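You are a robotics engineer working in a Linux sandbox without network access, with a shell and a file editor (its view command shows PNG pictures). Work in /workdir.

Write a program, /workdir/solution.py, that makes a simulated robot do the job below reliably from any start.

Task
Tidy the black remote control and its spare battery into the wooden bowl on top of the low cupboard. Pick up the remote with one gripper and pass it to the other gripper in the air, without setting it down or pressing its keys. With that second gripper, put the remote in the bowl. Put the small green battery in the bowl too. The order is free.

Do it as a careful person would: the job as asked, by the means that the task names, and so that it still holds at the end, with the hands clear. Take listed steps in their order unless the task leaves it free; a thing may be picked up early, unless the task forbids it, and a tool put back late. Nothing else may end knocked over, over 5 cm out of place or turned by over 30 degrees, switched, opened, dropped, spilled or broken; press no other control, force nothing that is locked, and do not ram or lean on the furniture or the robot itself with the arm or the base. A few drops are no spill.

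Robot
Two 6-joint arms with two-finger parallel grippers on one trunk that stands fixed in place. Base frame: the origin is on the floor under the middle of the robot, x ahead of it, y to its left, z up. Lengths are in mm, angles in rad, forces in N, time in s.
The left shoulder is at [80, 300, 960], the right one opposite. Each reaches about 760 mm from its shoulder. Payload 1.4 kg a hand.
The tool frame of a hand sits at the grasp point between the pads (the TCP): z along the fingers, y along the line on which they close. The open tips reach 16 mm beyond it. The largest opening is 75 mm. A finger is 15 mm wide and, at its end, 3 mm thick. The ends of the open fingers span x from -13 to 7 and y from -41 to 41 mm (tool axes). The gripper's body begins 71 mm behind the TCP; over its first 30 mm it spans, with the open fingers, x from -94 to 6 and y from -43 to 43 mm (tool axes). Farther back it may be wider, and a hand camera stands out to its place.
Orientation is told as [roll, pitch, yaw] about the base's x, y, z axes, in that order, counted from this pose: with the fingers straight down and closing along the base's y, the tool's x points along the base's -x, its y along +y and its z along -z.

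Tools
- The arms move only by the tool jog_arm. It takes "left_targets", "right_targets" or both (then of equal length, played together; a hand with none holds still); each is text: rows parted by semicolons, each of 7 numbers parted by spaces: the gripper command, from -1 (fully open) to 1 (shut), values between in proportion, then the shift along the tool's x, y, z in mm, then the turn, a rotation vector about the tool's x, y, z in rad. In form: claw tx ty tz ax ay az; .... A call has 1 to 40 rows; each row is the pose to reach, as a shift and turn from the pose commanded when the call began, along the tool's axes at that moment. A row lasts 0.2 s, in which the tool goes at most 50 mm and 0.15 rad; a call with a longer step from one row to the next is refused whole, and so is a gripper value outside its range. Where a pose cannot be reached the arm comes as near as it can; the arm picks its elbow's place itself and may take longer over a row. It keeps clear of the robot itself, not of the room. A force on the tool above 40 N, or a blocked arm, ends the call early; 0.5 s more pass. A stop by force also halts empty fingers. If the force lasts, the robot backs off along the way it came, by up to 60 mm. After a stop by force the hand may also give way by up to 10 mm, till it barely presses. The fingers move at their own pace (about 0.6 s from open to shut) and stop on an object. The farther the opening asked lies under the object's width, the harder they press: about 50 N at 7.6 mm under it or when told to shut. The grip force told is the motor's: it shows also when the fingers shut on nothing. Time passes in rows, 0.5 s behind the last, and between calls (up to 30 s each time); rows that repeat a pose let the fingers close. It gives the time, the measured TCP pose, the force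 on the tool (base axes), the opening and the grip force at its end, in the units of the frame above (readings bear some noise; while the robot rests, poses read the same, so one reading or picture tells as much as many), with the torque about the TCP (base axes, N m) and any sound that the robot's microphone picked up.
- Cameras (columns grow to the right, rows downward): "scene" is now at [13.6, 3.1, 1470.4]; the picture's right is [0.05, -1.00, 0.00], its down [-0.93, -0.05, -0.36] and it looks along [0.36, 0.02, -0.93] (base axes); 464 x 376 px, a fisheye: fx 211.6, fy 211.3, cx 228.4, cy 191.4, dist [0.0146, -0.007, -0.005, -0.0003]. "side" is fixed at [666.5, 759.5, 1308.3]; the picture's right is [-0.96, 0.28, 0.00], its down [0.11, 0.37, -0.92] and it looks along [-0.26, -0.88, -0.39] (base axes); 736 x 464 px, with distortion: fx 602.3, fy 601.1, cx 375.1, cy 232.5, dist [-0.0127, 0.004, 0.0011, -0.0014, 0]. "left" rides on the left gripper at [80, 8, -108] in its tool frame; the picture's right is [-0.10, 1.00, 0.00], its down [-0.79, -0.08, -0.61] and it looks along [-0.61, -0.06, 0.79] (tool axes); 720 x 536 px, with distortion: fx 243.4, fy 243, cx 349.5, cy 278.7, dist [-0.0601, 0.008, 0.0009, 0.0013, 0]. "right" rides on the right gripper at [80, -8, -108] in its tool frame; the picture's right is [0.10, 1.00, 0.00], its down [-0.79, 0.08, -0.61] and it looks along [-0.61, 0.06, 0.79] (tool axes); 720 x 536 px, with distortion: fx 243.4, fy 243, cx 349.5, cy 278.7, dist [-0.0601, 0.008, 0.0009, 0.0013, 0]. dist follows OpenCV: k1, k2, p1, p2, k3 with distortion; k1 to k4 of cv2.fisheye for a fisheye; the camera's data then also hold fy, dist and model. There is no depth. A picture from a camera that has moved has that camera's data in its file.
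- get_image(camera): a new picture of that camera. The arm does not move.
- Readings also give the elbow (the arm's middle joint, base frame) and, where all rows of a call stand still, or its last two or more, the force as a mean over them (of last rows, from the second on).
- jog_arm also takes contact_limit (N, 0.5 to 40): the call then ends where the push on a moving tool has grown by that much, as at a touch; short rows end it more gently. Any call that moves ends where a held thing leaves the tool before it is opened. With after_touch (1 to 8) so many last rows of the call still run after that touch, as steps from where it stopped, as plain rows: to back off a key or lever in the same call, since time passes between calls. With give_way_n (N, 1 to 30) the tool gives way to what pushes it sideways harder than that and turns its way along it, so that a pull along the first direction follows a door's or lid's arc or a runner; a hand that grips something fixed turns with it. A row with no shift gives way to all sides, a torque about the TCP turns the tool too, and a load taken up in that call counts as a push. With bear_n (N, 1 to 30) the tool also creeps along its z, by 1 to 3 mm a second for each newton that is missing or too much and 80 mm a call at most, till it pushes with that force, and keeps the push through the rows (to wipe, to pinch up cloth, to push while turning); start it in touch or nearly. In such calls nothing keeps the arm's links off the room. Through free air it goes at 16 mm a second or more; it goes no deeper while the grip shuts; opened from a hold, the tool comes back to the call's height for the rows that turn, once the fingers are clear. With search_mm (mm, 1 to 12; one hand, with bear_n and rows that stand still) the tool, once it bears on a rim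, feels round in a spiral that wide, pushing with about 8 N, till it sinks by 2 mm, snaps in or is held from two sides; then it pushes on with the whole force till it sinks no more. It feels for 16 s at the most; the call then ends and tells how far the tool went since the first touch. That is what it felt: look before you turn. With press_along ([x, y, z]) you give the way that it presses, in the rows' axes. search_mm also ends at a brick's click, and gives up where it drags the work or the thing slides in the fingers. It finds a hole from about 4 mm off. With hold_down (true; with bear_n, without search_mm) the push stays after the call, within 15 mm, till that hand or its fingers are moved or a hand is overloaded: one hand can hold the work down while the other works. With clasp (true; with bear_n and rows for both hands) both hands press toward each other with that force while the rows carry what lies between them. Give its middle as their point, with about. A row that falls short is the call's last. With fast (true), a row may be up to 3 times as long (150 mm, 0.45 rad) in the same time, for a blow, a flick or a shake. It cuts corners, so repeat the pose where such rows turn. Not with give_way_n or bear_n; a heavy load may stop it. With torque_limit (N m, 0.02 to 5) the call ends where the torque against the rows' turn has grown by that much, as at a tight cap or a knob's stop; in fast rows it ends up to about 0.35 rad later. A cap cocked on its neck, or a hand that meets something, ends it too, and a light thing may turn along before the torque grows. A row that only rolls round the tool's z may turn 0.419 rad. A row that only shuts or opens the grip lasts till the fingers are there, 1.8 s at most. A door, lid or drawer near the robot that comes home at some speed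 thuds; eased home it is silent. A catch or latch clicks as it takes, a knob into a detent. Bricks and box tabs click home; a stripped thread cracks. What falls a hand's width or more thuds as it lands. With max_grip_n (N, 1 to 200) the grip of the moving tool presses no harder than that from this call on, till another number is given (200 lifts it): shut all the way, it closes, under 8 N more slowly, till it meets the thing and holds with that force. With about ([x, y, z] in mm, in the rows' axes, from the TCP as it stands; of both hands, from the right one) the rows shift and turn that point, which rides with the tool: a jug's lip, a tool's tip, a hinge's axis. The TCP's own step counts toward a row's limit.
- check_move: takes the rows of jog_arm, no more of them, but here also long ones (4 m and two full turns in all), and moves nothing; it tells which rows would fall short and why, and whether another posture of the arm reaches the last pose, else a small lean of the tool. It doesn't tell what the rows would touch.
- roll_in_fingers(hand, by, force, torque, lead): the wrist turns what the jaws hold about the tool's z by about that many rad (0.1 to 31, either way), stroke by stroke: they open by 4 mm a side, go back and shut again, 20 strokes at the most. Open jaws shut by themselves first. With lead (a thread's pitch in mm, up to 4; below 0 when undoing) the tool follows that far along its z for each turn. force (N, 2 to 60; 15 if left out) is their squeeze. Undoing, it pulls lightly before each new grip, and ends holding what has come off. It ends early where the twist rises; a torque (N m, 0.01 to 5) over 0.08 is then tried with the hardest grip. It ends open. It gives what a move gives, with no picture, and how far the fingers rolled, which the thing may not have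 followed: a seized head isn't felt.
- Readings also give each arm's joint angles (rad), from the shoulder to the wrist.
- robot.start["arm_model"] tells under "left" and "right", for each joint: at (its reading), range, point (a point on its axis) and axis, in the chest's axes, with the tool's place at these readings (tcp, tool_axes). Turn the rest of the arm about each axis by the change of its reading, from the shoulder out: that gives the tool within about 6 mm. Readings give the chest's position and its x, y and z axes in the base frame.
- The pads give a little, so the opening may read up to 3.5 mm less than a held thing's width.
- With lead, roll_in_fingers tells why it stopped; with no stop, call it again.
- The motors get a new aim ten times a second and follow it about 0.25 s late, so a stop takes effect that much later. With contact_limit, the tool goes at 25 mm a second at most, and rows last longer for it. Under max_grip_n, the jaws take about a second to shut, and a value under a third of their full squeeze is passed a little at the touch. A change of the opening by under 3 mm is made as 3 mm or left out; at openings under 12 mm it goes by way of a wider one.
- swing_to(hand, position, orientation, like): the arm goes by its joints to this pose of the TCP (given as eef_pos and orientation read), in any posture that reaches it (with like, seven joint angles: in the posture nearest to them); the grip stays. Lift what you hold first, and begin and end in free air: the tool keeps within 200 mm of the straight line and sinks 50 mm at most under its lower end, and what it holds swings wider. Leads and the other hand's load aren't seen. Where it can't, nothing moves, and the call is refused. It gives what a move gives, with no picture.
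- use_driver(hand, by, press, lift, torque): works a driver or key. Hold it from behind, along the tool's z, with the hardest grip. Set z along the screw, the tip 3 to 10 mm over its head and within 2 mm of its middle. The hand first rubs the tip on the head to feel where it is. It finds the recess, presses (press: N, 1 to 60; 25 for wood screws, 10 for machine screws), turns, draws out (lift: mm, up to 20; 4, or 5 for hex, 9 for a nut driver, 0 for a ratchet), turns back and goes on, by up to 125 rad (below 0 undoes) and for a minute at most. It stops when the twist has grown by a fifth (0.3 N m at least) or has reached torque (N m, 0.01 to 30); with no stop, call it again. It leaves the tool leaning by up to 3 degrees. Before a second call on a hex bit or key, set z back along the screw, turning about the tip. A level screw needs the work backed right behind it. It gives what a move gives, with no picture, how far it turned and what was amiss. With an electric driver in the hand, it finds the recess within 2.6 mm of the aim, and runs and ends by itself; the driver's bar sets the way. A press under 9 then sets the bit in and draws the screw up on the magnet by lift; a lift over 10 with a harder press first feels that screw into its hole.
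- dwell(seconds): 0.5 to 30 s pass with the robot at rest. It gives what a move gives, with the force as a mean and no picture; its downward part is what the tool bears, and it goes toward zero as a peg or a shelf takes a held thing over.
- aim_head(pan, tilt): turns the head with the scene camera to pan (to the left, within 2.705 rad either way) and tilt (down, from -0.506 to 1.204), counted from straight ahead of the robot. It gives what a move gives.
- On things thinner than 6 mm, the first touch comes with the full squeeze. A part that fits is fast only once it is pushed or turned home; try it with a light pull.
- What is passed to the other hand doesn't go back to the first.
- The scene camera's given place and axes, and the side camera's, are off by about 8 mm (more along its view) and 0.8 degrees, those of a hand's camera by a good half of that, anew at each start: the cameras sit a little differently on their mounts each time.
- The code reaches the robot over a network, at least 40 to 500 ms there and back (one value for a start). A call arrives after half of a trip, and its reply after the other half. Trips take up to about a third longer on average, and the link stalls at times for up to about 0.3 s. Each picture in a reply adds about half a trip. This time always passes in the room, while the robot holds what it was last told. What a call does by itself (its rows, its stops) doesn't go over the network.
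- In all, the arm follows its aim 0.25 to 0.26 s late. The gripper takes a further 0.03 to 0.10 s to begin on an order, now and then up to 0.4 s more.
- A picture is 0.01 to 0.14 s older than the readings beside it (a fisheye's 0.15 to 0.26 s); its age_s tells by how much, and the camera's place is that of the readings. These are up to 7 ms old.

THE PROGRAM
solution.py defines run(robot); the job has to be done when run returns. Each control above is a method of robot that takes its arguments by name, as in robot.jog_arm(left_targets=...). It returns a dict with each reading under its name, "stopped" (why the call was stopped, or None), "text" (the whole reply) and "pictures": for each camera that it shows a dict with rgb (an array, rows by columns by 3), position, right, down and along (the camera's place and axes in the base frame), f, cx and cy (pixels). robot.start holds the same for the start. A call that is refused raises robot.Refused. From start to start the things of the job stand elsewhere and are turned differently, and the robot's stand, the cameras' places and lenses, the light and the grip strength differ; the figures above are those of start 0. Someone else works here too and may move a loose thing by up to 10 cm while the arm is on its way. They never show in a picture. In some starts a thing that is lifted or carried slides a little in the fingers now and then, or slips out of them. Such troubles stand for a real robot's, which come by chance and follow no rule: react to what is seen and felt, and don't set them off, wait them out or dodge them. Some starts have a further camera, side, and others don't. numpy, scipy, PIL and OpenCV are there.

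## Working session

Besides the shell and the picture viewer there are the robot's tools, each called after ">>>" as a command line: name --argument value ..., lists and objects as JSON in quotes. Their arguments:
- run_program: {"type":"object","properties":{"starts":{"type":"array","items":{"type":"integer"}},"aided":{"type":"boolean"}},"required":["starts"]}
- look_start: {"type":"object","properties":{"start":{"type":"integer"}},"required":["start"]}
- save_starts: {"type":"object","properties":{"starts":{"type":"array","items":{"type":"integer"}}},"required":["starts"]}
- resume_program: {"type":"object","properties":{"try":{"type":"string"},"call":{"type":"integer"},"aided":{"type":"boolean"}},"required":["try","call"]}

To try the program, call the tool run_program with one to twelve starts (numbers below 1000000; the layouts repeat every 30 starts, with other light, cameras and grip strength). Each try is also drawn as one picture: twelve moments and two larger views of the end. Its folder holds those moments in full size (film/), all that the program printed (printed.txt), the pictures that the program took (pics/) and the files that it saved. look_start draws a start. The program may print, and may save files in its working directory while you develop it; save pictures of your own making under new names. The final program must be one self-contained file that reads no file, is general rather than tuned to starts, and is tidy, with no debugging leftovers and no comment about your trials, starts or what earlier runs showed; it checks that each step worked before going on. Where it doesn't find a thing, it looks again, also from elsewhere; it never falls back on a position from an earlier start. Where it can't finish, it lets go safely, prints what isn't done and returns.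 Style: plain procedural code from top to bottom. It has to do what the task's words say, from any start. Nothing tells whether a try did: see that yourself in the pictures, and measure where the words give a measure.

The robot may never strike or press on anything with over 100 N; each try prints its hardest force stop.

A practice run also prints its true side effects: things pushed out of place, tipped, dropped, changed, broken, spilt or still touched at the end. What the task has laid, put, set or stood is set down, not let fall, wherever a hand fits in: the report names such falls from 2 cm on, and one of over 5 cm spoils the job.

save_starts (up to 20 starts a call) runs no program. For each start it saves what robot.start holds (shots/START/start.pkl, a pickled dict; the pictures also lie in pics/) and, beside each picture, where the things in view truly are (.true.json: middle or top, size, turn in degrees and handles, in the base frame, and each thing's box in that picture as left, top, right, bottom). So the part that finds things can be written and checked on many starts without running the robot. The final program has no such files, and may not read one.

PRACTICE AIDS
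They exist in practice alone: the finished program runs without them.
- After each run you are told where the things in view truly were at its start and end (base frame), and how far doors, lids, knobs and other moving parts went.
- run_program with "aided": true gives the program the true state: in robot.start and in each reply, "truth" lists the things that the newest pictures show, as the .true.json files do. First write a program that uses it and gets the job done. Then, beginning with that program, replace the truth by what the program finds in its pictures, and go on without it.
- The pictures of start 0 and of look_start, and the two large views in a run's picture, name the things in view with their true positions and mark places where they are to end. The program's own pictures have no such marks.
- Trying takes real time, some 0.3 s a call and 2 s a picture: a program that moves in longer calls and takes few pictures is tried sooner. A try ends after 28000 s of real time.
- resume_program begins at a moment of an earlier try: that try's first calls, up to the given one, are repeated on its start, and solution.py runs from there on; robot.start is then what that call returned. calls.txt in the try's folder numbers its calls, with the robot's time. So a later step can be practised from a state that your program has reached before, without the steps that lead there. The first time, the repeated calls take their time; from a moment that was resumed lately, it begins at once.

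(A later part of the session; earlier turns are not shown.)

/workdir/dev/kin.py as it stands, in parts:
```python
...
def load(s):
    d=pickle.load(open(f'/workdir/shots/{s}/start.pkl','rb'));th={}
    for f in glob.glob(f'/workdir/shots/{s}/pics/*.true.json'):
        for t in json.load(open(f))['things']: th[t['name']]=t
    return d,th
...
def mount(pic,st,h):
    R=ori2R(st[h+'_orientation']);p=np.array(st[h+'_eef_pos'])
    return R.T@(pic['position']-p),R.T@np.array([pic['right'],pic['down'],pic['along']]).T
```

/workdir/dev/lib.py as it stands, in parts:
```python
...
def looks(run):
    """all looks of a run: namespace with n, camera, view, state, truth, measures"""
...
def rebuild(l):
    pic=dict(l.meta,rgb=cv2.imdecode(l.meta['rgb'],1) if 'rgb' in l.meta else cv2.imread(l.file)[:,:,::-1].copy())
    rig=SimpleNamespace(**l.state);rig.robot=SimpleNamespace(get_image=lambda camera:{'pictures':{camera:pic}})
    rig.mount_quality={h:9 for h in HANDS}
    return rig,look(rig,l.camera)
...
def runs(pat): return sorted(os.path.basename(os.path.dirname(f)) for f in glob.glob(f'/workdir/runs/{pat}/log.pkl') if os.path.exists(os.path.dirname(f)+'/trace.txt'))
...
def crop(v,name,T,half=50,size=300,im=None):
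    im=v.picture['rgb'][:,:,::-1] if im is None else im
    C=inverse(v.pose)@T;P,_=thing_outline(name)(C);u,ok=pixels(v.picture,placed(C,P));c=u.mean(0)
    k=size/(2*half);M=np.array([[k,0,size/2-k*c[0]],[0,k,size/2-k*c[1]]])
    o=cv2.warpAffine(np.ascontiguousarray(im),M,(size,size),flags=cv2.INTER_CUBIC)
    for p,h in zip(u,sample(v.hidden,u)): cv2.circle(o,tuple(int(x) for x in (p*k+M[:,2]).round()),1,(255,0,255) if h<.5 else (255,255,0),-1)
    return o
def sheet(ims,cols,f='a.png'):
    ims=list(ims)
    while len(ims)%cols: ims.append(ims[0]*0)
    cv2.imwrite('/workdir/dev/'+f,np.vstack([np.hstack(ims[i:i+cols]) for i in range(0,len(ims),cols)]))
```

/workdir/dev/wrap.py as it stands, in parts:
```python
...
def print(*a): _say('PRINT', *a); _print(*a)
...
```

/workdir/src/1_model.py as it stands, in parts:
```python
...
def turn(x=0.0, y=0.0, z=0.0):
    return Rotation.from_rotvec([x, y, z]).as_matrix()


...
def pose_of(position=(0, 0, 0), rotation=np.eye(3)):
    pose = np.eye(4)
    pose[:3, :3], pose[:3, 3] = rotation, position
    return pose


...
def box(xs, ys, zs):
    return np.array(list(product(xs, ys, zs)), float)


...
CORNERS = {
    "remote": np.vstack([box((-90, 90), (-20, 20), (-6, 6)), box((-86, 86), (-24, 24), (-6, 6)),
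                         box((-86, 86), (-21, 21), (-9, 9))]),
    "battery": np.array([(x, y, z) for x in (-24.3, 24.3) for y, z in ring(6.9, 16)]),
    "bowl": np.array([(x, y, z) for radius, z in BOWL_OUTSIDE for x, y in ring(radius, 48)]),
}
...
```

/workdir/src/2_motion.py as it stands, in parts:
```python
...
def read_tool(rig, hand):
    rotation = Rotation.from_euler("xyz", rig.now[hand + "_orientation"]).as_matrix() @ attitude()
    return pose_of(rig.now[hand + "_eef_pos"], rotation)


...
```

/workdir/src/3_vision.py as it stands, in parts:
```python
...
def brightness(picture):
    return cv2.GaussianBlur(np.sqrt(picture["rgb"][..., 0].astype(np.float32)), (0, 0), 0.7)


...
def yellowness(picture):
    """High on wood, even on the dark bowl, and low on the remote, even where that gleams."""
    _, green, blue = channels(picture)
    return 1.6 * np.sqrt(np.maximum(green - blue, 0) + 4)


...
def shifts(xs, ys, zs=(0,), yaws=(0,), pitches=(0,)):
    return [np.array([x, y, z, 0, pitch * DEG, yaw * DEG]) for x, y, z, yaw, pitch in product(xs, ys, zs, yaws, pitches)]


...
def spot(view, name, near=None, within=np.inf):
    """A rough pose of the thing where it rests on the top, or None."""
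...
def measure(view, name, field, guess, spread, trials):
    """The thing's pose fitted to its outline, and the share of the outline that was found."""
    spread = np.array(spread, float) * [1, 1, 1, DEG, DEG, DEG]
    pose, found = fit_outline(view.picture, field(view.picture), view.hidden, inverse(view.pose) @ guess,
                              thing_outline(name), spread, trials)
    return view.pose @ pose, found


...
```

```bash
cd /workdir; cat dev/lib.py | head -80; for r in runs/01[5-7]*; do grep -B2 -E "open (left|right) 0 gap" $r/trace.txt | grep -v "^--" | grep -E "move|open" | awk -v r=$(basename $r) '{printf "%s ", $0; if ($3=="open") print "  " r}' | sed -E 's/#[0-9]+ [0-9]+s +//g; s/ +/ /g' | grep -E "move.*move" | sed -E 's/move (left|right) \(([0-9-]+) ([0-9-]+) ([0-9]+) [^)]*\)/\1 z\4/g; s/[0-9.]+deg//g; s/gap [0-9.]+ (left|right)//' | cut -c1-200; done
```

```text
import kin,time,pickle,glob
for f in sorted(glob.glob('/workdir/src/[0-9]_*.py')): exec(compile(open(f).read(),f,'exec'))
np.set_printoptions(precision=1,suppress=True,linewidth=170)
def true_pose(t,name):
    c=np.array(t['centre'],float)
    if name=='bowl': return pose_of(c+[0,0,55])
    return pose_of(c,turn(z=(t['yaw']+90)*DEG))
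NAMES={'remote':'remote control','battery':'rechargeable battery','bowl':'wooden salad bowl'}
def err(T,G):
    a=np.degrees(np.arctan2(T[1,0],T[0,0])-np.arctan2(G[1,0],G[0,0]));return np.r_[T[:3,3]-G[:3,3],(a+90)%180-90,np.degrees(T[:2,2])]
def fake(d):
    rb=SimpleNamespace(get_image=lambda camera:{'pictures':d['pictures']})
    return SimpleNamespace(robot=rb,now=d,mount={},mount_quality={h:-1 for h in HANDS})
def draw(view,name,T,im,col):
    C=inverse(view.pose)@T;P,_=thing_outline(name)(C);u,ok=pixels(view.picture,placed(C,P))
    for p in u[ok]: cv2.circle(im,tuple(int(v) for v in p.round()),0,col,-1)
import os
def looks(run):
    """all looks of a run: namespace with n, camera, view, state, truth, measures"""
    L=pickle.load(open(f'/workdir/runs/{run}/log.pkl','rb'));out=[]
    for e in L:
        if e[0]=='look':
            out.append(SimpleNamespace(run=run,n=e[1],camera=e[2],meta=e[3],pose=e[4],state=e[5],truth=e[6],measures=[]))
        elif e[0]=='measure': out[-1].measures.append(e[2:])
    for cam in ('scene','left','right'):
        fs=sorted(glob.glob(f'/workdir/runs/{run}/pics/*_{cam}.png'))[1:]
        for l,f in zip([l for l in out if l.camera==cam],fs): l.file=f
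    return [l for l in out if 'rgb' in l.meta or hasattr(l,'file')]
def rebuild(l):
    pic=dict(l.meta,rgb=cv2.imdecode(l.meta['rgb'],1) if 'rgb' in l.meta else cv2.imread(l.file)[:,:,::-1].copy())
    rig=SimpleNamespace(**l.state);rig.robot=SimpleNamespace(get_image=lambda camera:{'pictures':{camera:pic}})
    rig.mount_quality={h:9 for h in HANDS}
    return rig,look(rig,l.camera)
def tp(l,name):
    t=l.truth[name];return true_pose(t,name)
def runs(pat): return sorted(os.path.basename(os.path.dirname(f)) for f in glob.glob(f'/workdir/runs/{pat}/log.pkl') if os.path.exists(os.path.dirname(f)+'/trace.txt'))
def classes(view,h,cell=2.0):
    f=top_view(view,h,cell);im=np.zeros(f.shown.shape+(3,),np.uint8);im[f.shown]=90
    for k,c in (('wood',(0,160,255)),('bowl',(0,80,120)),('remote',(255,0,0)),('battery',(0,255,0))): im[getattr(f,k)]=c
    return im[::-1,::-1]
def crop(v,name,T,half=50,size=300,im=None):
    im=v.picture['rgb'][:,:,::-1] if im is None else im
    C=inverse(v.pose)@T;P,_=thing_outline(name)(C);u,ok=pixels(v.picture,placed(C,P));c=u.mean(0)
    k=size/(2*half);M=np.array([[k,0,size/2-k*c[0]],[0,k,size/2-k*c[1]]])
    o=cv2.warpAffine(np.ascontiguousarray(im),M,(size,size),flags=cv2.INTER_CUBIC)
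    for p,h in zip(u,sample(v.hidden,u)): cv2.circle(o,tuple(int(x) for x in (p*k+M[:,2]).round()),1,(255,0,255) if h<.5 else (255,255,0),-1)
    return o
def sheet(ims,cols,f='a.png'):
    ims=list(ims)
    while len(ims)%cols: ims.append(ims[0]*0)
    cv2.imwrite('/workdir/dev/'+f,np.vstack([np.hstack(ims[i:i+cols]) for i in range(0,len(ims),cols)]))
left z815 err [-3.4 5.5 -3.5]  F [-3.4 0.3 3.5]  z815 err [-4.3 3. 8.2]  F [-5.7 2.8 4.3] gap 40.2 open left 0 gap 12.9 force 52.8 z 815 015_start101
right z819 err [-2.2 0.4 0.1]  F [-3.2 0.5 3. ]  z818 err [-2.1 -0.3 10.9]  F [-1.6 -2.5 10.4] gap 75.0 open right 0 gap 47.4 force 52.4 z 818 015_start101
right z818 err [-2.1 1.3 0.6]  F [ 1.3 -0.7 3. ]  z817 err [-1.8 0.6 11.5]  F [-3.9 -1.5 6.5] gap 74.9 open right 0 gap 47.5 force 59.5 z 817 015_start103
left z817 err [-2.3 -0.7 -3.2]  F [-2.3 1.6 4.7]  z817 err [-2. -0.5 8.3]  F [-1.8 0.9 5.6] gap 40.0 open left 0 gap 13.0 force 59.4 z 817 015_start104
right z812 err [ 1.3 -0.9 2.6]  F [-5.9 0.6 3.8]  z812 err [ 1.1 -1.2 13.9]  F [-1.6 -2.2 10. ] gap 75.0 open right 0 gap 47.5 force 59.5 z 811 015_start104
left z818 err [-0.4 -1.3 -1. ]  F [-9.8 9. -1.2]  z817 err [-0.6 -1.1 10.6]  F [ 2.9 -4. 7.3] gap 40.2 open left 0 gap 12.9 force 58.5 z 817 015_start105
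right z816 err [-4.1 -1.1 1.6]  F [-2.2 -3.1 5.1]  z815 err [-4.3 -1.5 12.6]  F [-4.7 -2.2 12.5] gap 74.5 open right 0 gap 47.6 force 58.2 z 815 015_start105
left z824 err [-1.1 0.6 0. ]  F [-2.8 1.6 2.2]  z823 err [-0.9 1.1 11.3]  F [-6.7 4.9 5.1] gap 37.1 open left 0 gap 12.7 force 58.8 z 823 015_start106
right z821 err [-2.4 1.3 2.8]  F [-3.2 -1.4 4.7]  z819 err [-1.6 2.4 13.4]  F [ 1. 5.5 11.7] gap 74.7 open right 0 gap 48.5 force 59.2 z 818 015_start106
left z825 err [ 2. 1.6 -0.1]  F [-11.3 8.1 0.5]  z824 err [ 2.6 -1.1 10.3]  F [ 2.6 -1.9 7.3] gap 33.3 open left 0 gap 12.6 force 49.6 z 822 015_start90
right z828 err [0.2 2.1 0.4]  F [-10.7 -3.1 0.5]  z825 err [0.3 1.9 9.4]  F [2.5 2.3 6.4] gap 74.8 open right 0 gap 47.6 force 50.2 z 827 015_start90
left z817 err [-3.4 -0.4 -2.6]  F [ 2.6 -2. 5.5]  z816 err [-3. 0.1 8.8]  F [ 0.2 -1.2 8. ] gap 39.9 open left 0 gap 12.9 force 52.2 z 816 015_start91
right z822 err [1.3 1.2 2.5]  F [-3.7 -1.9 1. ]  z819 err [ 1.4 0.7 11.5]  F [-5.6 -3.8 11.5] gap 75.0 open right 0 gap 47.4 force 51.8 z 820 015_start91
left z824 err [ 2.5 -1.3 3.1]  F [-2.9 1.6 1.4]  z823 err [ 1.6 -1.1 14.6]  F [ 2.9 -3.3 8.4] gap 40.7 open left 0 gap 12.6 force 51.0 z 818 015_start93
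right z819 err [0.3 0.2 1.8]  F [-2.4 -2.2 1.2]  z817 err [ 0.5 0.8 11.5]  F [1.1 3.3 7.1] gap 74.7 open right 0 gap 47.4 force 51.3 z 816 015_start93
right z814 err [-0.8 -0.4 1.1]  F [ 1.9 -0.7 1.7]  z813 err [-0.9 -0.1 12.3]  F [-0.3 -0.9 7.2] gap 75.1 open right 0 gap 47.4 force 51.1 z 813 015_start93
right z814 err [0.1 0.8 1.8]  F [-5.2 -1.7 1.4]  z813 err [-0.1 0.5 12.7]  F [ 0.3 -1.2 8.3] gap 75.1 open right 0 gap 47.4 force 50.9 z 812 015_start93
left z826 err [-2. -0.2 6.4]  F [-7.6 8.2 3.1]  z825 err [-2.4 -0.4 17.4]  F [-8.4 8.8 8. ] gap 45.1 open left 0 gap 12.7 force 57.1 z 822 015_start95
right z817 err [-3.1 0.5 0.8]  F [-7. 2.2 4.2]  z816 err [-2.7 0.6 11.8]  F [-6.3 -0.7 14.4] gap 74.5 open right 0 gap 47.5 force 56.5 z 816 015_start95
left z821 err [-2. 0.7 -1. ]  F [-1.6 0.6 1. ]  z820 err [-1.5 1.1 10.1]  F [-1.1 0.2 5.6] gap 37.1 open left 0 gap 12.9 force 51.8 z 819 015_start96
right z826 err [-0.3 -0.1 0.8]  F [-3.7 0.2 2.9]  z824 err [ 0.2 0.5 11. ]  F [-8. -0.9 16.9] gap 74.8 open right 0 gap 47.5 force 51.7 z 825 015_start96
left z817 err [ 1.2 -1.4 1.8]  F [-1.2 0.6 0.5]  z815 err [ 2. -3. 11.7]  F [ 2.5 -3.9 6.5] gap 40.0 open left 0 gap 12.8 force 49.7 z 815 015_start97
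right z816 err [ 0.1 -1.7 1.4]  F [-3. -4.8 2. ]  z815 err [ 1. -2.6 12.9]  F [-4.5 -2.1 15.2] gap 74.5 open right 0 gap 47.8 force 50.6 z 814 015_start97
left z823 err [-0.5 2. 2.4]  F [-2. 1.1 2.4]  z822 err [-1.3 1.3 13.3]  F [-2.7 0. 7.2] gap 33.5 open left 0 gap 12.9 force 57.7 z 820 015_start98
right z819 err [1.7 0.4 1.9]  F [-4.7 -0.7 2.1]  z817 err [ 2.7 1.2 12.1]  F [-1.8 1.4 10. ] gap 74.5 open right 0 gap 47.6 force 57.2 z 818 015_start98
left z830 err [ 1.3 -0.7 5.2]  F [ 0.2 -1.6 0.8]  z829 err [ 0.5 -1.3 16.2]  F [ 1.9 -4.6 8.3] gap 35.0 open left 0 gap 12.5 force 58.9 z 825 016_start103
right z818 err [-0.4 1.3 1.5]  F [ 8.2 -2.2 3.9]  z817 err [-0.3 1. 12.4]  F [ 3.4 -2.4 7.8] gap 74.9 open right 0 gap 47.5 force 58.7 z 817 016_start103
left z824 err [-0.7 1.1 1.8]  F [ 3.2 -4.2 3.1]  z824 err [-1.3 0.7 13.2]  F [ 3.8 -6.3 7.6] gap 37.1 open left 0 gap 12.6 force 59.1 z 822 016_start106
right z821 err [-3.1 0.2 2.3]  F [-3.2 -0.6 4.7]  z820 err [-2.3 1.2 13.3]  F [-2.3 -1.1 8.6] gap 74.7 open right 0 gap 48.4 force 58.5 z 818 016_start106
right z819 err [-1.4 1.5 -0.2]  F [-2.2 -0.9 2.3]  z817 err [-0.5 0.9 9.9]  F [ 1.5 -1.4 8.5] gap 75.0 open right 0 gap 47.6 force 58.4 z 817 016_start106
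right z818 err [-1.5 -2.1 -0.5]  F [-3.4 -2.6 3.5]  z818 err [-0.7 -1.7 10.7]  F [-3.1 -3.9 10.5] gap 74.9 open right 0 gap 47.5 force 59.3 z 818 016_start106
right z818 err [-1.3 0.1 -0.3]  F [-4.1 -1.7 4.6]  z817 err [-0.3 -0.2 10.6]  F [-2.3 -1.4 7.9] gap 74.4 open right 0 gap 47.5 force 58.9 z 818 016_start106
left z825 err [-1.5 -0.4 -1.4]  F [ 3.4 -3.2 1.8]  z821 err [-0.5 -0.3 7. ]  F [ 4.4 -2.8 5.8] gap 39.9 open left 0 gap 12.5 force 55.2 z 821 016_start107
right z818 err [-1.4 -0.8 -1.4]  F [-0.5 1.1 3.9]  z817 err [-1.3 -0.4 10.1]  F [-3.7 -0.7 5.6] gap 74.9 open right 0 gap 47.5 force 54.8 z 817 016_start107
left z830 err [-0.9 1.9 -3.1]  F [ 3. -4.2 1.6]  z825 err [-0.1 -0.3 4.1]  F [ 4.2 -3.2 4.3] gap 37.0 open left 0 gap 12.7 force 60.4 z 824 016_start110
right z819 err [ 0.1 -1.1 1.4]  F [-3.8 -0.3 0.9]  z817 err [ 0.2 -1.3 11.7]  F [-6.7 -0.3 7.5] gap 74.8 open right 0 gap 47.5 force 59.3 z 817 016_start110
left z818 err [-0.3 -0.7 -1.4]  F [-0.8 -0.3 3.2]  z818 err [-0.7 -1. 10.1]  F [ 3. -2.6 8.2] gap 36.8 open left 0 gap 12.5 force 60.3 z 817 016_start111
right z819 err [-0.9 -0.1 0.2]  F [1.2 2.8 3.6]  z818 err [-0.9 0.2 11.1]  F [0.1 1.7 7.8] gap 74.8 open right 0 gap 47.6 force 59.9 z 818 016_start111
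left z818 err [-0.1 1.4 -0.3]  F [ 3.9 -3.2 3.3]  z817 err [-1.1 0.1 11.1]  F [ 5.9 -3.7 8.3] gap 37.0 open left 0 gap 12.6 force 53.5 z 816 016_start113
right z824 err [ 2.8 -0.7 1.9]  F [-12.6 2.2 1.1]  z821 err [ 4.4 -0.8 11.7]  F [ 4.9 -2.1 6.2] gap 75.0 open right 0 gap 47.6 force 52.9 z 820 016_start113
right z821 err [-3.5 -0.7 0.9]  F [-1.2 -1.3 2.3]  z820 err [-3.6 -1.6 11.6]  F [-6. -0.6 7.8] gap 74.5 open right 0 gap 47.6 force 53.5 z 820 016_start113
left z827 err [ 3.7 -2.2 3.5]  F [ 5.3 -5.9 0.4]  z821 err [ 1.5 -2.4 9.4]  F [-10.7 8.2 2.8] gap 37.2 open left 0 gap 12.6 force 49.9 z 821 016_start90
right z827 err [-1.4 0.9 0.1]  F [-8.1 -1.9 0.8]  z825 err [-0.5 0.9 10.3]  F [-4.2 -0.6 6.2] gap 75.0 open right 0 gap 47.6 force 50.3 z 826 016_start90
right z825 err [-0.5 -0.6 4. ]  F [-4.7 -3.7 5.7]  z824 err [-0.2 -1.5 14.6]  F [-12.2 -7.7 14.7] gap 35.1 open right 0 gap 12.7 force 57.0 z 821 016_start95
left z822 err [-4.1 3.2 0.5]  F [-9.1 10.9 0.9]  z821 err [-0.9 -1.1 11.5]  F [-4.3 1.9 8.8] gap 40.0 open left 0 gap 12.7 force 56.9 z 821 016_start95
right z818 err [1.9 1.4 0.6]  F [0.9 0.5 0.6]  z816 err [ 1.6 0.3 11. ]  F [-2.3 -1.2 11.5] gap 74.5 open right 0 gap 47.5 force 56.4 z 816 016_start95
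left z818 err [-2.1 -0.5 -1.2]  F [-2.5 1.8 2.4]  z818 err [-2.2 -0.9 10.5]  F [ 1.6 -1. 7.4] gap 36.8 open left 0 gap 12.8 force 59.8 z 817 017_start111
right z819 err [-2.2 -0.7 0.1]  F [-6.1 -2.2 3.1]  z818 err [-2. -0.4 11.2]  F [0.4 3. 8.5] gap 74.8 open right 0 gap 47.6 force 60.0 z 818 017_start111
left z822 err [-3.6 1.4 1.3]  F [-5.7 6.8 3.6]  z821 err [-3.6 1.1 12.6]  F [-3.4 3.8 7.9] gap 33.5 open left 0 gap 12.9 force 52.4 z 820 017_start112
right z817 err [-0.9 -0.5 -0.9]  F [-6.6 1. 2.4]  z816 err [ 0. -1.3 10.3]  F [ 1.5 -3.5 8. ] gap 74.5 open right 0 gap 47.6 force 52.3 z 816 017_start112
left z825 err [ 1.6 -2. 4.8]  F [-7.2 6.6 0.9]  z823 err [ 1.8 -3. 15.1]  F [ 2. -4.3 7.2] gap 38.4 open left 0 gap 12.7 force 57.1 z 819 017_start114
right z828 err [-4.2 -1.3 3.9]  F [-5.1 -0.5 12.9]  z824 err [-4.9 -0.8 12.7]  F [-15.1 -2.6 28.9] gap 74.4 open right 0 gap 47.4 force 56.3 z 827 017_start114
left z824 err [-0.3 -0.9 1.7]  F [ 6.6 -6.3 4. ]  z822 err [-0.3 -1.1 12.5]  F [ 5.7 -5.9 9.3] gap 30.2 open left 0 gap 12.8 force 58.7 z 820 017_start115
right z821 err [-1.4 -1.3 -1. ]  F [-2.6 -1.1 3.6]  z820 err [-1.4 -0.7 10.2]  F [-6.2 -5.6 7.9] gap 74.8 open right 0 gap 47.6 force 59.7 z 820 017_start115
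left z828 err [ 3.6 -5.1 6.8]  F [ 0.6 -1.9 1.8]  z824 err [ 3. -4.1 14.5]  F [ 5.8 -5.8 5.6] gap 31.3 open left 0 gap 12.6 force 51.4 z 820 017_start116
right z819 err [ 1.3 0.2 -0.2]  F [-7.3 -3.3 1. ]  z818 err [ 1.9 0.8 10.8]  F [-1.3 0.2 8.4] gap 75.1 open right 0 gap 47.6 force 51.0 z 818 017_start116
left z821 err [-0.1 -2.2 0.3]  F [-8.3 5.8 0.2]  z819 err [ 0.3 -2.3 9.8]  F [ 3. -2.6 7.6] gap 37.0 open left 0 gap 12.5 force 58.6 z 818 017_start117
right z820 err [-0.6 -0.5 -0.5]  F [ 6.8 -3.1 2.6]  z819 err [-0.2 -1. 10.4]  F [ 4. -1.7 7.1] gap 74.9 open right 0 gap 47.5 force 58.8 z 819 017_start117
left z821 err [-1.1 0.6 1.4]  F [ 1. -3.9 7.2]  z820 err [-1.5 -0. 12.4]  F [-2.9 0.4 7.9] gap 44.8 open left 0 gap 12.7 force 57.8 z 818 017_start118
right z814 err [-3.3 -1. 4. ]  F [-3.7 -2.5 6.5]  z813 err [-2.7 -1.4 15.2]  F [-5.9 -2.2 13. ] gap 74.5 open right 0 gap 47.5 force 57.8 z 813 017_start118
left z828 err [ 0.3 -2. 1.6]  F [-5.5 4.5 0.3]  z825 err [ 0.7 -1.5 10.8]  F [-3.9 2. 5.3] gap 38.2 open left 0 gap 12.5 force 51.4 z 825 017_start119
right z817 err [ 0.6 -0.2 1.8]  F [-6.5 -0.6 2.2]  z816 err [ 0.1 0.6 12.6]  F [-6.1 -1. 14.1] gap 74.9 open right 0 gap 47.6 force 51.2 z 817 017_start119
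```

View /workdir/runs/017_start114/film/04_94s.png

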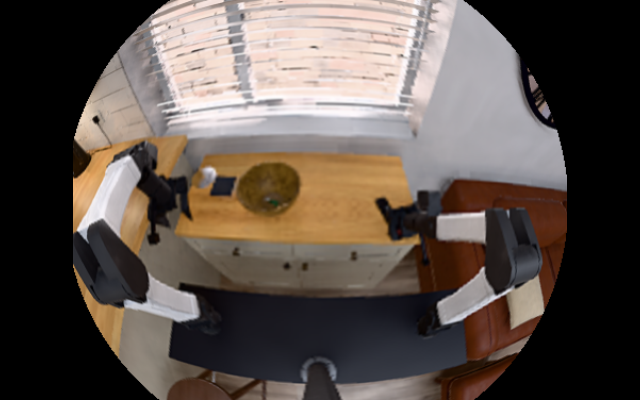

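```bash
cd /workdir/dev; cat > t52.py <<'E'
from lib import *
L=pickle.load(open('/workdir/runs/017_start114/log.pkl','rb'))
for e in L:
    if e[0]=='call' and e[1] in (42,44,45,46,62,64,119,121,122,123):
        r=e[4]; print(e[1],e[2],r['right_eef_pos'],r['right_joint angles'],r['right_wrist_force'],r['right_torque'],r['right_elbow'],r['right_finger_gap'])
        if e[1] in (46,64): print(r['text'][:900])
E
python t52.py
```

```text
42 jog_arm [385.2, -270.3, 864.9] [0.014, -0.07, 0.0, 2.505, 0.017, 1.353, -0.264] [-3.8, 1.2, 0.2] [-0.01, -0.08, -0.02] [61.0, -300.1, 1223.1] 75.0
44 jog_arm [387.9, -268.2, 828.5] [0.012, 0.063, 0.0, 2.566, -0.18, 1.339, -0.248] [-7.7, 0.5, 12.9] [-0.57, 0.14, -0.25] [97.0, -300.1, 1222.9] 74.7
45 jog_arm [388.1, -267.7, 826.0] [0.017, 0.072, 0.0, 2.574, -0.202, 1.347, -0.243] [-15.1, 0.1, 28.4] [-0.8, 0.49, -0.36] [98.9, -299.1, 1223.1] 74.4
46 jog_arm [388.6, -263.0, 830.1] [0.019, 0.059, 0.0, 2.569, -0.192, 1.326, -0.234] [-0.6, 0.7, 4.2] [-0.05, 0.12, -0.02] [95.9, -299.2, 1224.1] 68.5
time_s: 96.6
left_eef_pos: [307.7, 399.7, 990.2]
left_orientation: [0.0, -0.146, 0.347]
left_wrist_force: [0.7, -0.4, -0.2]
left_mean force: [3.02, 0.28, 2.0]
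left_torque: [-0.01, 0.01, 0.02]
left_finger_gap: 75.0
left_grasp_force: 0.0
left_joint angles: [-0.38, 0.014, 0.0, 1.756, 1.225, 1.566, -0.031]
left_elbow: [82.0, 308.9, 1224.1]
right_eef_pos: [388.6, -263.0, 830.1]
right_orientation: [0.042, -0.736, 0.327]
right_wrist_force: [-0.6, 0.7, 4.2]
right_mean force: [-16.43, -0.67, 29.05]
right_torque: [-0.05, 0.12, -0.02]
right_finger_gap: 68.5
right_grasp_force: 0.0
right_joint angles: [0.019, 0.059, 0.0, 2.569, -0.192, 1.326, -0.234]
right_elbow: [95.9, -299.2, 1224.1]
right joints allow a turn about the tool's z of: [2.443, -1.92]
chest position: [0.0, -0.0, 960.2]
chest axes: [[1.0, 0.0001, 0.0], [-0.0001, 1.0, -0.0001], [0.0, 0.0001, 1.0]]
head pan, tilt: [0.049, 0.969]
stops so f
62 jog_arm [380.9, -267.4, 859.6] [0.014, -0.063, 0.0, 2.519, 0.007, 1.335, -0.243] [-3.2, 1.5, 0.5] [0.0, -0.06, -0.07] [62.9, -300.0, 1223.1] 74.7
64 jog_arm [389.3, -266.3, 830.7] [0.01, 0.056, 0.0, 2.581, -0.213, 1.325, -0.243] [-0.5, 0.8, 1.1] [-0.07, 0.05, -0.08] [95.0, -299.9, 1224.1] 74.4
time_s: 123.8
left_eef_pos: [307.4, 399.5, 991.0]
left_orientation: [0.0, -0.147, 0.347]
left_wrist_force: [1.1, 1.3, 1.0]
left_torque: [0.0, 0.06, 0.01]
left_finger_gap: 75.0
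left_grasp_force: 0.0
left_joint angles: [-0.38, 0.012, 0.0, 1.754, 1.229, 1.566, -0.031]
left_elbow: [82.0, 308.9, 1224.1]
right_eef_pos: [389.3, -266.3, 830.7]
right_orientation: [0.028, -0.751, 0.335]
right_wrist_force: [-0.5, 0.8, 1.1]
right_torque: [-0.07, 0.05, -0.08]
right_finger_gap: 74.4
right_grasp_force: 0.0
right_joint angles: [0.01, 0.056, 0.0, 2.581, -0.213, 1.325, -0.243]
right_elbow: [95.0, -299.9, 1224.1]
right joints allow a turn about the tool's z of: [2.443, -1.92]
chest position: [-0.1, -0.1, 960.2]
chest axes: [[1.0, 0.0, 0.0001], [0.0, 1.0, 0.0], [-0.0001, 0.0, 1.0]]
head pan, tilt: [0.049, 0.969]
stops so far: 2, the hardest at 40 N
stopped in row 3 (right hand): the force on the tool passed
119 jog_arm [394.9, -269.6, 862.3] [0.049, 0.031, 0.0, 2.356, 0.169, 1.428, -0.223] [-5.5, -0.7, -0.8] [0.09, -0.03, -0.02] [88.0, -299.0, 1224.0] 74.7
121 jog_arm [399.3, -265.2, 827.7] [0.037, 0.12, 0.0, 2.473, -0.099, 1.379, -0.227] [-5.1, -0.5, 12.9] [0.02, 0.3, 0.05] [111.1, -298.2, 1222.2] 74.4
122 jog_arm [398.6, -264.7, 824.5] [0.037, 0.124, 0.0, 2.492, -0.133, 1.374, -0.229] [-15.1, -2.6, 28.9] [-0.3, 0.51, -0.06] [112.9, -297.9, 1222.0] 74.4
123 jog_arm [410.4, -263.7, 826.8] [0.035, 0.143, 0.0, 2.492, -0.201, 1.365, -0.229] [-9.1, -1.9, 19.3] [-0.15, 0.77, 0.08] [118.0, -298.1, 1221.0] 47.4
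```

```bash
cd /workdir/dev; cat > t53.py <<'E'
from lib import *
ims=[]
for l in looks('017_start114'):
    if l.n in (37,57,40,43,63,120):
        rig,v=rebuild(l)
        m=max(l.measures,key=lambda m:m[3])
        ims.append(crop(v,'remote',m[2],half=130 if l.n in (37,57) else 200,size=480))
        print(l.n,rig.mount['right'][:3,3])
sheet(ims,3)
E
python t53.py
```

```text
37 [  83.6   -2.4 -110.2]
40 [  83.6   -2.4 -110.2]
43 [  83.6   -2.4 -110.2]
57 [  83.6   -2.4 -110.2]
63 [  83.6   -2.4 -110.2]
120 [  83.6   -2.4 -110.2]
```

View /workdir/dev/a.png

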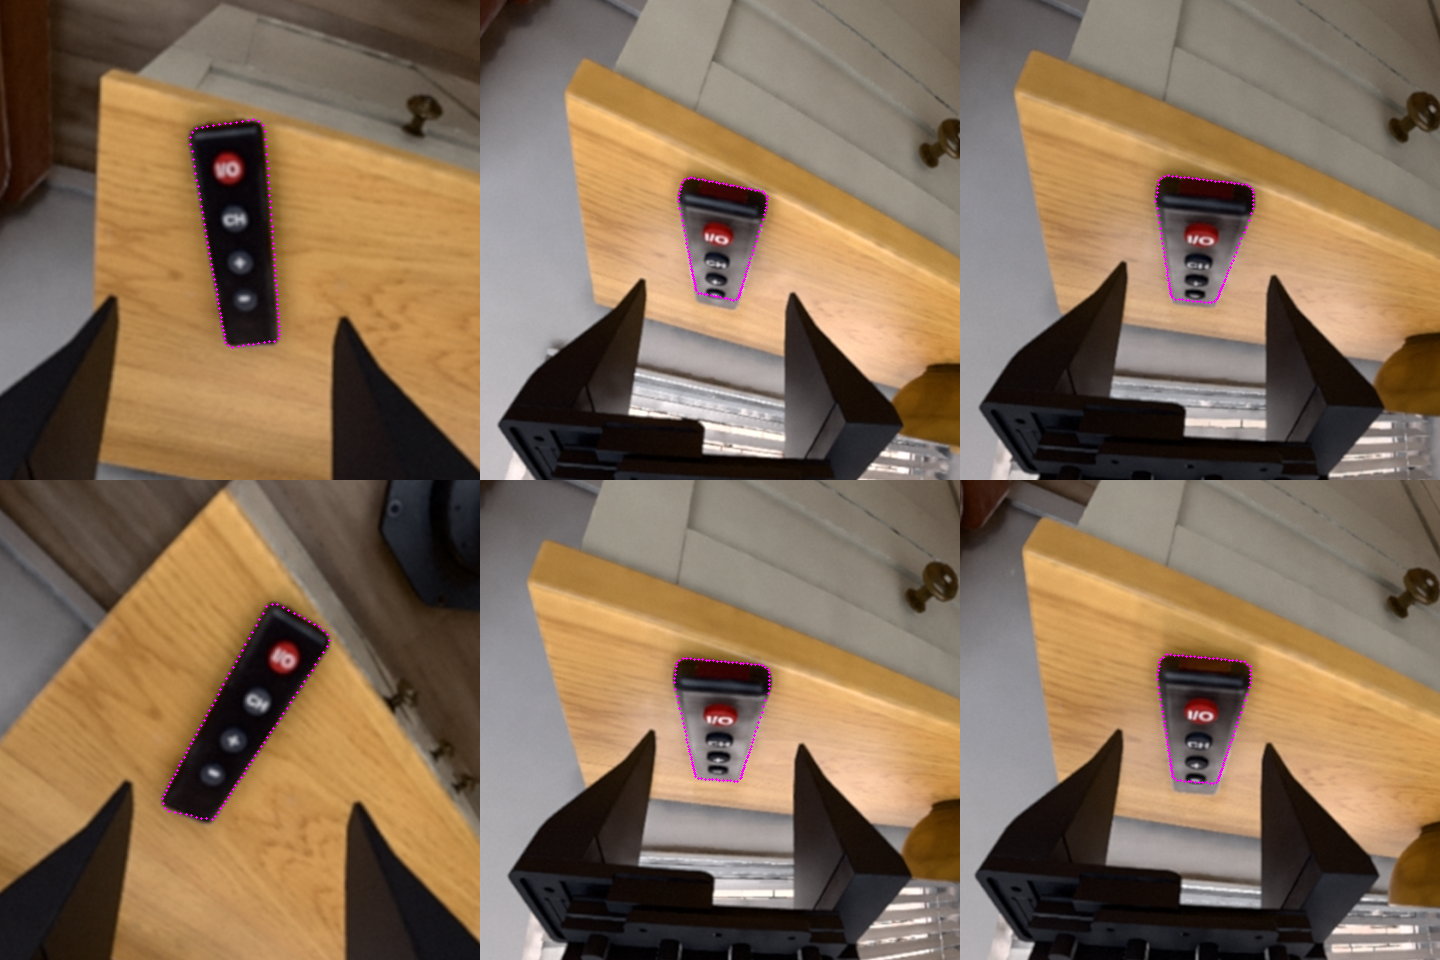

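```bash
cd /workdir/dev; cat > t54.py <<'E'
from lib import *
import sys
from multiprocessing import Pool
def both(picture): return np.minimum(brightness(picture), yellowness(picture)*1.0+1.0)
def avg(picture): return 0.5*(brightness(picture)+yellowness(picture))
TR=shifts(range(-16, 17, 4), range(-8, 9, 2), yaws=(-6, -3, 0, 3, 6))
def job(run):
    out=[]
    for l in looks(run):
        ms=[m for m in l.measures if m[0]=='remote']
        if l.camera=='scene' or not ms or any(l.state['held'].values()) or 'remote' not in l.state['seen']: continue
        rig,v=rebuild(l); before=rig.seen['remote']
        high=read_tool(rig,l.camera)[2,3]>940
        gs=[g for g in (spot(v,'remote',before[:3,3],160),before) if g is not None]
        row=[]
        for field,spread in ((brightness,(25,25,2,3,3,10)),(brightness,(25,25,4,1.5,3,10)),(yellowness,(25,25,4,1.5,3,10)),(avg,(25,25,4,1.5,3,10))):
            p,f=max((measure(v,'remote',field,g,spread,TR) for g in gs),key=lambda x:x[1])
            if p[:3,0]@before[:3,0]<0: p=p@pose_of(rotation=turn(z=np.pi))
            y,pi,r=Rotation.from_matrix(p[:3,:3]).as_euler('ZYX',degrees=True)
            row.append([f,p[2,3]-809,pi,r])
        out.append((run,l.n,high,np.array(row)))
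    return out
if __name__=='__main__':
    R=sum(Pool(2).map(job,runs('01[5-7]*')),[])
    pickle.dump(R,open('t54.pkl','wb'))
    for high in (True,False):
        A=np.array([r[3] for r in R if r[2]==high]);print('high' if high else 'low',len(A))
        np.set_printoptions(precision=2)
        print('found mean',A[:,:,0].mean(0),'p10',np.percentile(A[:,:,0],10,axis=0),'min',A[:,:,0].min(0))
        for k,n in ((1,'z'),(2,'pitch'),(3,'roll')): print(n,'mean',A[:,:,k].mean(0),'rms',np.sqrt((A[:,:,k]**2).mean(0)),'max',np.abs(A[:,:,k]).max(0))
E
time python t54.py
```

```text
high 49
found mean [0.92 0.92 0.89 0.91] p10 [0.88 0.89 0.77 0.86] min [0.   0.01 0.   0.  ]
z mean [-4.17 -6.52 -7.25 -6.28] rms [5.62 8.29 9.09 8.01] max [12.24 20.93 21.1  19.01]
pitch mean [-1.29 -1.95 -1.51 -1.74] rms [3.04 3.92 3.63 3.79] max [ 8.99 10.65 13.72 12.02]
roll mean [6.68 6.49 7.73 6.76] rms [10.44  8.81 10.55  9.1 ] max [18.43 14.82 18.35 15.36]
low 80
found mean [0.97 0.97 0.97 0.99] p10 [0.92 0.92 0.94 0.94] min [0.79 0.79 0.72 0.87]
z mean [-2.52 -2.57 -0.65 -1.13] rms [8.2  8.29 7.94 7.81] max [20.31 19.7  15.56 15.33]
pitch mean [-1.06 -1.08 -1.31 -1.21] rms [2.1  2.11 2.54 2.32] max [5.89 5.9  5.92 6.09]
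roll mean [0.18 0.33 0.42 0.2 ] rms [3.07 2.99 2.87 2.64] max [12.15 13.   10.32  9.1 ]
real	1m17.017s
user	2m18.042s
sys	0m2.406s
```

```bash
cd /workdir/dev; sed -i 's/for field,spread in .*/for field,spread in ((avg,(25,25,2,3,3,10)),(avg,(25,25,2,0.7,3,10)),(avg,(25,25,3,0.7,3,10)),(avg,(25,25,3,0.4,2,10))):/' t54.py; time python t54.py; python - <<'E'
import pickle,numpy as np
R=pickle.load(open('/workdir/dev/t54.pkl','rb'))
np.set_printoptions(precision=2,suppress=True)
for r in R:
    if r[3][2,0]<0.85 or abs(r[3][2,3])>6: print(r[:3],r[3][0],r[3][2])
E
```

```text
high 49
found mean [0.91 0.91 0.91 0.91] p10 [0.87 0.86 0.86 0.86] min [0. 0. 0. 0.]
z mean [-4.13 -6.83 -7.62 -9.42] rms [ 5.53  8.94  9.83 11.76] max [13.62 28.74 29.46 29.31]
pitch mean [-1.11 -1.67 -1.86 -2.33] rms [2.98 4.   4.34 5.15] max [ 8.39 11.47 11.8  12.83]
roll mean [7.56 5.55 5.12 2.69] rms [10.87  7.81  7.34  4.72] max [19.2  13.65 12.79 10.75]
low 80
found mean [0.99 0.99 0.99 0.98] p10 [0.94 0.94 0.94 0.94] min [0.87 0.87 0.87 0.87]
z mean [-1.07 -1.2  -1.17 -1.23] rms [7.7  7.79 7.85 7.77] max [15.31 15.13 15.18 15.  ]
pitch mean [-1.18 -1.26 -1.26 -1.17] rms [2.31 2.37 2.38 2.3 ] max [6.1  6.12 6.1  6.11]
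roll mean [0.19 0.18 0.21 0.25] rms [2.96 2.15 2.12 2.16] max [10.83  6.92  6.37 10.27]
('015_start101', 33, np.True_) [ 0.99 -4.29 -1.22 16.07] [  1.   -10.77  -4.39  10.76]
('015_start103', 78, np.True_) [ 0.99 -5.51  0.   14.47] [ 1.   -8.75 -1.79 12.05]
('015_start104', 33, np.True_) [  1.   -11.16   0.76  13.57] [  1.   -12.33   0.07  12.17]
('015_start104', 48, np.True_) [  0.99 -11.25   1.57  16.22] [  1.   -16.41  -1.18  12.39]
('015_start105', 33, np.True_) [ 1.   -4.88  0.48 11.14] [ 1.   -5.98  0.35  9.42]
('015_start105', 36, np.False_) [ 0.93 -4.43 -0.23 10.83] [ 0.94 -6.89 -2.57  6.37]
('015_start105', 48, np.True_) [ 1.   -4.15  0.5  12.82] [ 1.   -7.02 -1.   10.66]
('015_start93', 33, np.True_) [ 1.   -7.85 -0.26 13.92] [  1.   -13.53   3.05  10.44]
('015_start93', 56, np.True_) [ 1.   -8.4   1.46 13.61] [  1.   -12.06  -0.65  10.71]
('015_start93', 79, np.True_) [ 1.   -6.91  2.45 13.96] [  1.   -12.82  -0.9    9.67]
('015_start95', 33, np.True_) [ 0.99 -4.39  1.15 12.22] [  1.   -10.09  -1.92   7.72]
('015_start98', 33, np.True_) [ 1.   -3.67  1.23 12.86] [  1.   -10.89   4.73   6.18]
('016_start103', 36, np.True_) [ 0.99 -6.42 -0.68 14.01] [  1.   -10.32  -2.62  11.29]
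('016_start107', 36, np.True_) [ 1.   -3.96 -1.15 10.94] [ 1.   -5.26 -0.46  9.37]
('016_start110', 36, np.True_) [ 1.   -1.64 -0.14 11.4 ] [ 1.   -5.56 -2.63  8.67]
('016_start111', 101, np.True_) [0.   0.03 0.15 0.01] [ 0.   -0.03  0.15 -0.01]
('016_start111', 110, np.True_) [ 0.47  0.13  0.48 -0.33] [ 0.47  0.3   0.55 -0.07]
('016_start111', 119, np.True_) [ 0.02 -0.22  2.82 -0.34] [ 0.02 -0.41  2.8   0.03]
('016_start111', 128, np.True_) [ 0.34 -0.17  0.79 -0.3 ] [ 0.34 -0.26  0.79 -0.07]
('016_start111', 137, np.True_) [ 0.   -0.32  1.19 -0.05] [ 0.   -0.67  1.32 -0.01]
('016_start113', 33, np.True_) [ 1.   -0.45 -2.67 11.31] [ 1.   -3.   -3.72  9.09]
('016_start95', 68, np.True_) [ 1.   -3.7   0.99 12.17] [ 1.   -7.87 -1.43  8.57]
('017_start111', 36, np.True_) [ 1.   -0.7   1.08  8.05] [ 1.   -2.38  2.07  6.13]
('017_start112', 34, np.True_) [ 1.   -2.07  0.26  8.8 ] [ 1.   -3.06  0.11  6.95]
('017_start112', 49, np.True_) [ 1.   -2.33 -0.44 11.01] [ 1.   -5.3  -2.26  8.39]
('017_start114', 74, np.True_) [ 1.   -1.81 -4.18 17.94] [ 1.   -9.28 -7.47 12.79]
('017_start114', 94, np.True_) [  1.    -2.62  -4.85 -13.41] [  1.    -6.87  -7.31 -10.31]
('017_start114', 114, np.True_) [ 1.   -6.32 -3.63 13.65] [ 1.   -7.79 -4.71 11.96]
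('017_start115', 36, np.True_) [ 1.   -0.64  1.64 12.39] [ 1.   -3.23  2.96  9.93]
('017_start117', 36, np.True_) [ 1.   -0.24 -3.03  9.78] [ 1.   -1.27 -3.58  8.3 ]
('017_start118', 36, np.True_) [ 1.   -7.21  1.13 13.61] [ 1.   -9.09 -0.06 11.94]
real	1m29.323s
user	2m40.635s
sys	0m4.094s
```

```bash
cd /workdir/dev; cat > t55.py <<'E'
from lib import *
from multiprocessing import Pool
def avg(picture): return 0.5*(brightness(picture)+yellowness(picture))
TR=shifts(range(-16, 17, 4), range(-8, 9, 2), yaws=(-6, -3, 0, 3, 6))
def shape(*rows): return np.vstack([box((-x,x),(-y,y),(-z,z)) for x,y,z in rows])
SH=[shape((90,20,6),(86,24,6),(86,21,9)),shape((90,20,4),(86,24,4),(86,20,9)),shape((90,20,5),(86,23.5,5),(86,20,8.5)),shape((90,20,6),(86,23.3,6),(86,20.3,9))]
def job(run):
    out=[]
    for l in looks(run):
        ms=[m for m in l.measures if m[0]=='remote']
        if l.camera=='scene' or not ms or any(l.state['held'].values()) or 'remote' not in l.state['seen']: continue
        if max(m[3] for m in ms)<0.5: continue
        rig,v=rebuild(l); before=rig.seen['remote']
        before=pose_of(before[:3,3],turn(z=np.arctan2(before[1,0],before[0,0])))
        high=read_tool(rig,l.camera)[2,3]>940
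        gs=[g for g in (spot(v,'remote',before[:3,3],160),before) if g is not None]
        row=[]
        for s in SH:
            CORNERS['remote']=s
            p,f=max((measure(v,'remote',avg,g,(25,25,2,3,3,10),TR) for g in gs),key=lambda x:x[1])
            if p[:3,0]@before[:3,0]<0: p=p@pose_of(rotation=turn(z=np.pi))
            y,pi,r=Rotation.from_matrix(p[:3,:3]).as_euler('ZYX',degrees=True)
            row.append([f,p[2,3]-809,pi,r])
        out.append((run,l.n,high,np.array(row)))
    return out
if __name__=='__main__':
    R=sum(Pool(2).map(job,runs('01[5-7]*')),[])
    for high in (True,False):
        A=np.array([r[3] for r in R if r[2]==high]);print('high' if high else 'low',len(A))
        np.set_printoptions(precision=3)
        print('found mean',A[:,:,0].mean(0),'p10',np.percentile(A[:,:,0],10,axis=0),'min',A[:,:,0].min(0))
        for k,n in ((1,'z'),(2,'pitch'),(3,'roll')): print(n,'mean',A[:,:,k].mean(0),'rms',np.sqrt((A[:,:,k]**2).mean(0)),'max',np.abs(A[:,:,k]).max(0))
E
time python t55.py
```

```text
high 44
found mean [0.997 0.999 0.999 0.998] p10 [0.99 1.   1.   1.  ] min [0.97 0.97 0.96 0.97]
z mean [-4.583 -2.633 -2.62  -3.358] rms [5.837 4.459 4.307 4.871] max [13.631 10.959 10.017 11.464]
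pitch mean [-1.364 -1.318 -1.098 -0.992] rms [3.111 2.982 2.773 2.66 ] max [8.386 7.12  6.857 6.883]
roll mean [8.444 4.617 4.836 6.262] rms [11.474  6.866  6.956  8.642] max [19.204 13.052 13.07  14.841]
low 80
found mean [0.98  0.984 0.978 0.978] p10 [0.92  0.92  0.918 0.919] min [0.77 0.77 0.75 0.77]
z mean [-1.356  0.18   0.769  0.473] rms [7.325 7.076 6.791 6.776] max [13.631 14.849 15.482 15.319]
pitch mean [-0.906 -0.814 -0.708 -0.559] rms [1.945 1.92  1.91  1.864] max [5.89  5.619 5.648 5.34 ]
roll mean [0.087 0.02  0.078 0.028] rms [2.857 2.275 2.345 2.453] max [10.412  6.695  6.699  6.989]
real	1m30.294s
user	2m37.334s
sys	0m3.795s
```

```bash
cd /workdir/dev; cat t20.py; cat sub.py; cat t51.py
```

```text
from lib import *
from multiprocessing import Pool
def one(s):
    d,th=kin.load(s);rig=fake(d);o=[]
    for h in HANDS: calibrate(rig,h,d['pictures'][h])
    q=min(rig.mount_quality.values())
    for h in HANDS: rig.mount_quality[h]=9
    for cam in ('scene','right','left'):
        v=look(rig,cam)
        for n in NAMES:
            G=true_pose(th[NAMES[n]],n);P=CORNERS[n] if n=='bowl' else BODY[n]
            u,ok=pixels(v.picture,placed(inverse(v.pose)@G,P));vis=(ok&(sample(v.hidden,u)<.5)).mean()
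            T=locate(v,n,by_hand=cam!='scene')
            e=None if T is None else err(T,G)
            bad=e is not None and (np.hypot(*e[:2])>(45 if cam=='scene' else 60) or (n!='bowl' and abs(e[3])>15))
            o.append((s,cam,n,vis,e,bad,np.linalg.norm(G[:3,3]-v.pose[:3,3])))
    return o
if __name__=='__main__':
    R=sum(Pool(2).map(one,kin.SS),[])
    for cam in ('scene','right','left'):
        for n in NAMES:
            A=[r for r in R if r[1]==cam and r[2]==n];V=[r for r in A if r[3]>.9]
            print(cam,n,'visible',len(V),'missed',[(r[0],int(r[6])) for r in V if r[4] is None],'wrong',[(r[0],round(r[3],1).item(),r[4][[0,1,3]].round().astype(int).tolist()) for r in A if r[5]])
def sub(p,*pairs):
    p='/workdir/'+p;s=open(p).read()
    for a,b in zip(pairs[::2],pairs[1::2]):
        assert s.count(a)==1,(p,a,s.count(a))
        s=s.replace(a,b)
    open(p,'w').write(s)
def between(p,a,b,new):
    p='/workdir/'+p;s=open(p).read();i=s.index(a);j=len(s) if b is None else s.index(b,i)
    open(p,'w').write(s[:i]+new+s[j:])
from lib import *
from multiprocessing import Pool
def job(run):
    out=[];first=True
    for l in looks(run):
        rig=SimpleNamespace(**l.state)
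        if l.camera=='left' and rig.held['left']=='remote' and l.measures and l.measures[0][0]=='remote' and first:
            first=False
            rig,v=rebuild(l); tool=read_tool(rig,'left'); g=l.measures[0][1]; row=[]
            for pert in (0,-15):
                g2=drooped(tool,g,pert*DEG)
                p,f=measure_held(v,yellowness,tool,g2,(7,2,6,2,7,2),shifts(range(-16,17,4),(-2,0,2),(-4,0,4),(-2,0,2),(-4,0,4)))
                if f<=0.5 or abs(p[:3,1]@tool[:3,1])<np.cos(6*DEG): p=g2
                row+=[(inverse(g)@p)[0,3],abs(np.degrees(np.arcsin(p[2,0])))-l.truth['remote']['tilt'],f*100]
            out.append(row)
    return out
R=np.array(sum(Pool(2).map(job,[r for r in runs('01[356]*') if '111' not in r]),[]))
print(len(R)); print(np.percentile(R,[0,10,50,90,100],axis=0))
```

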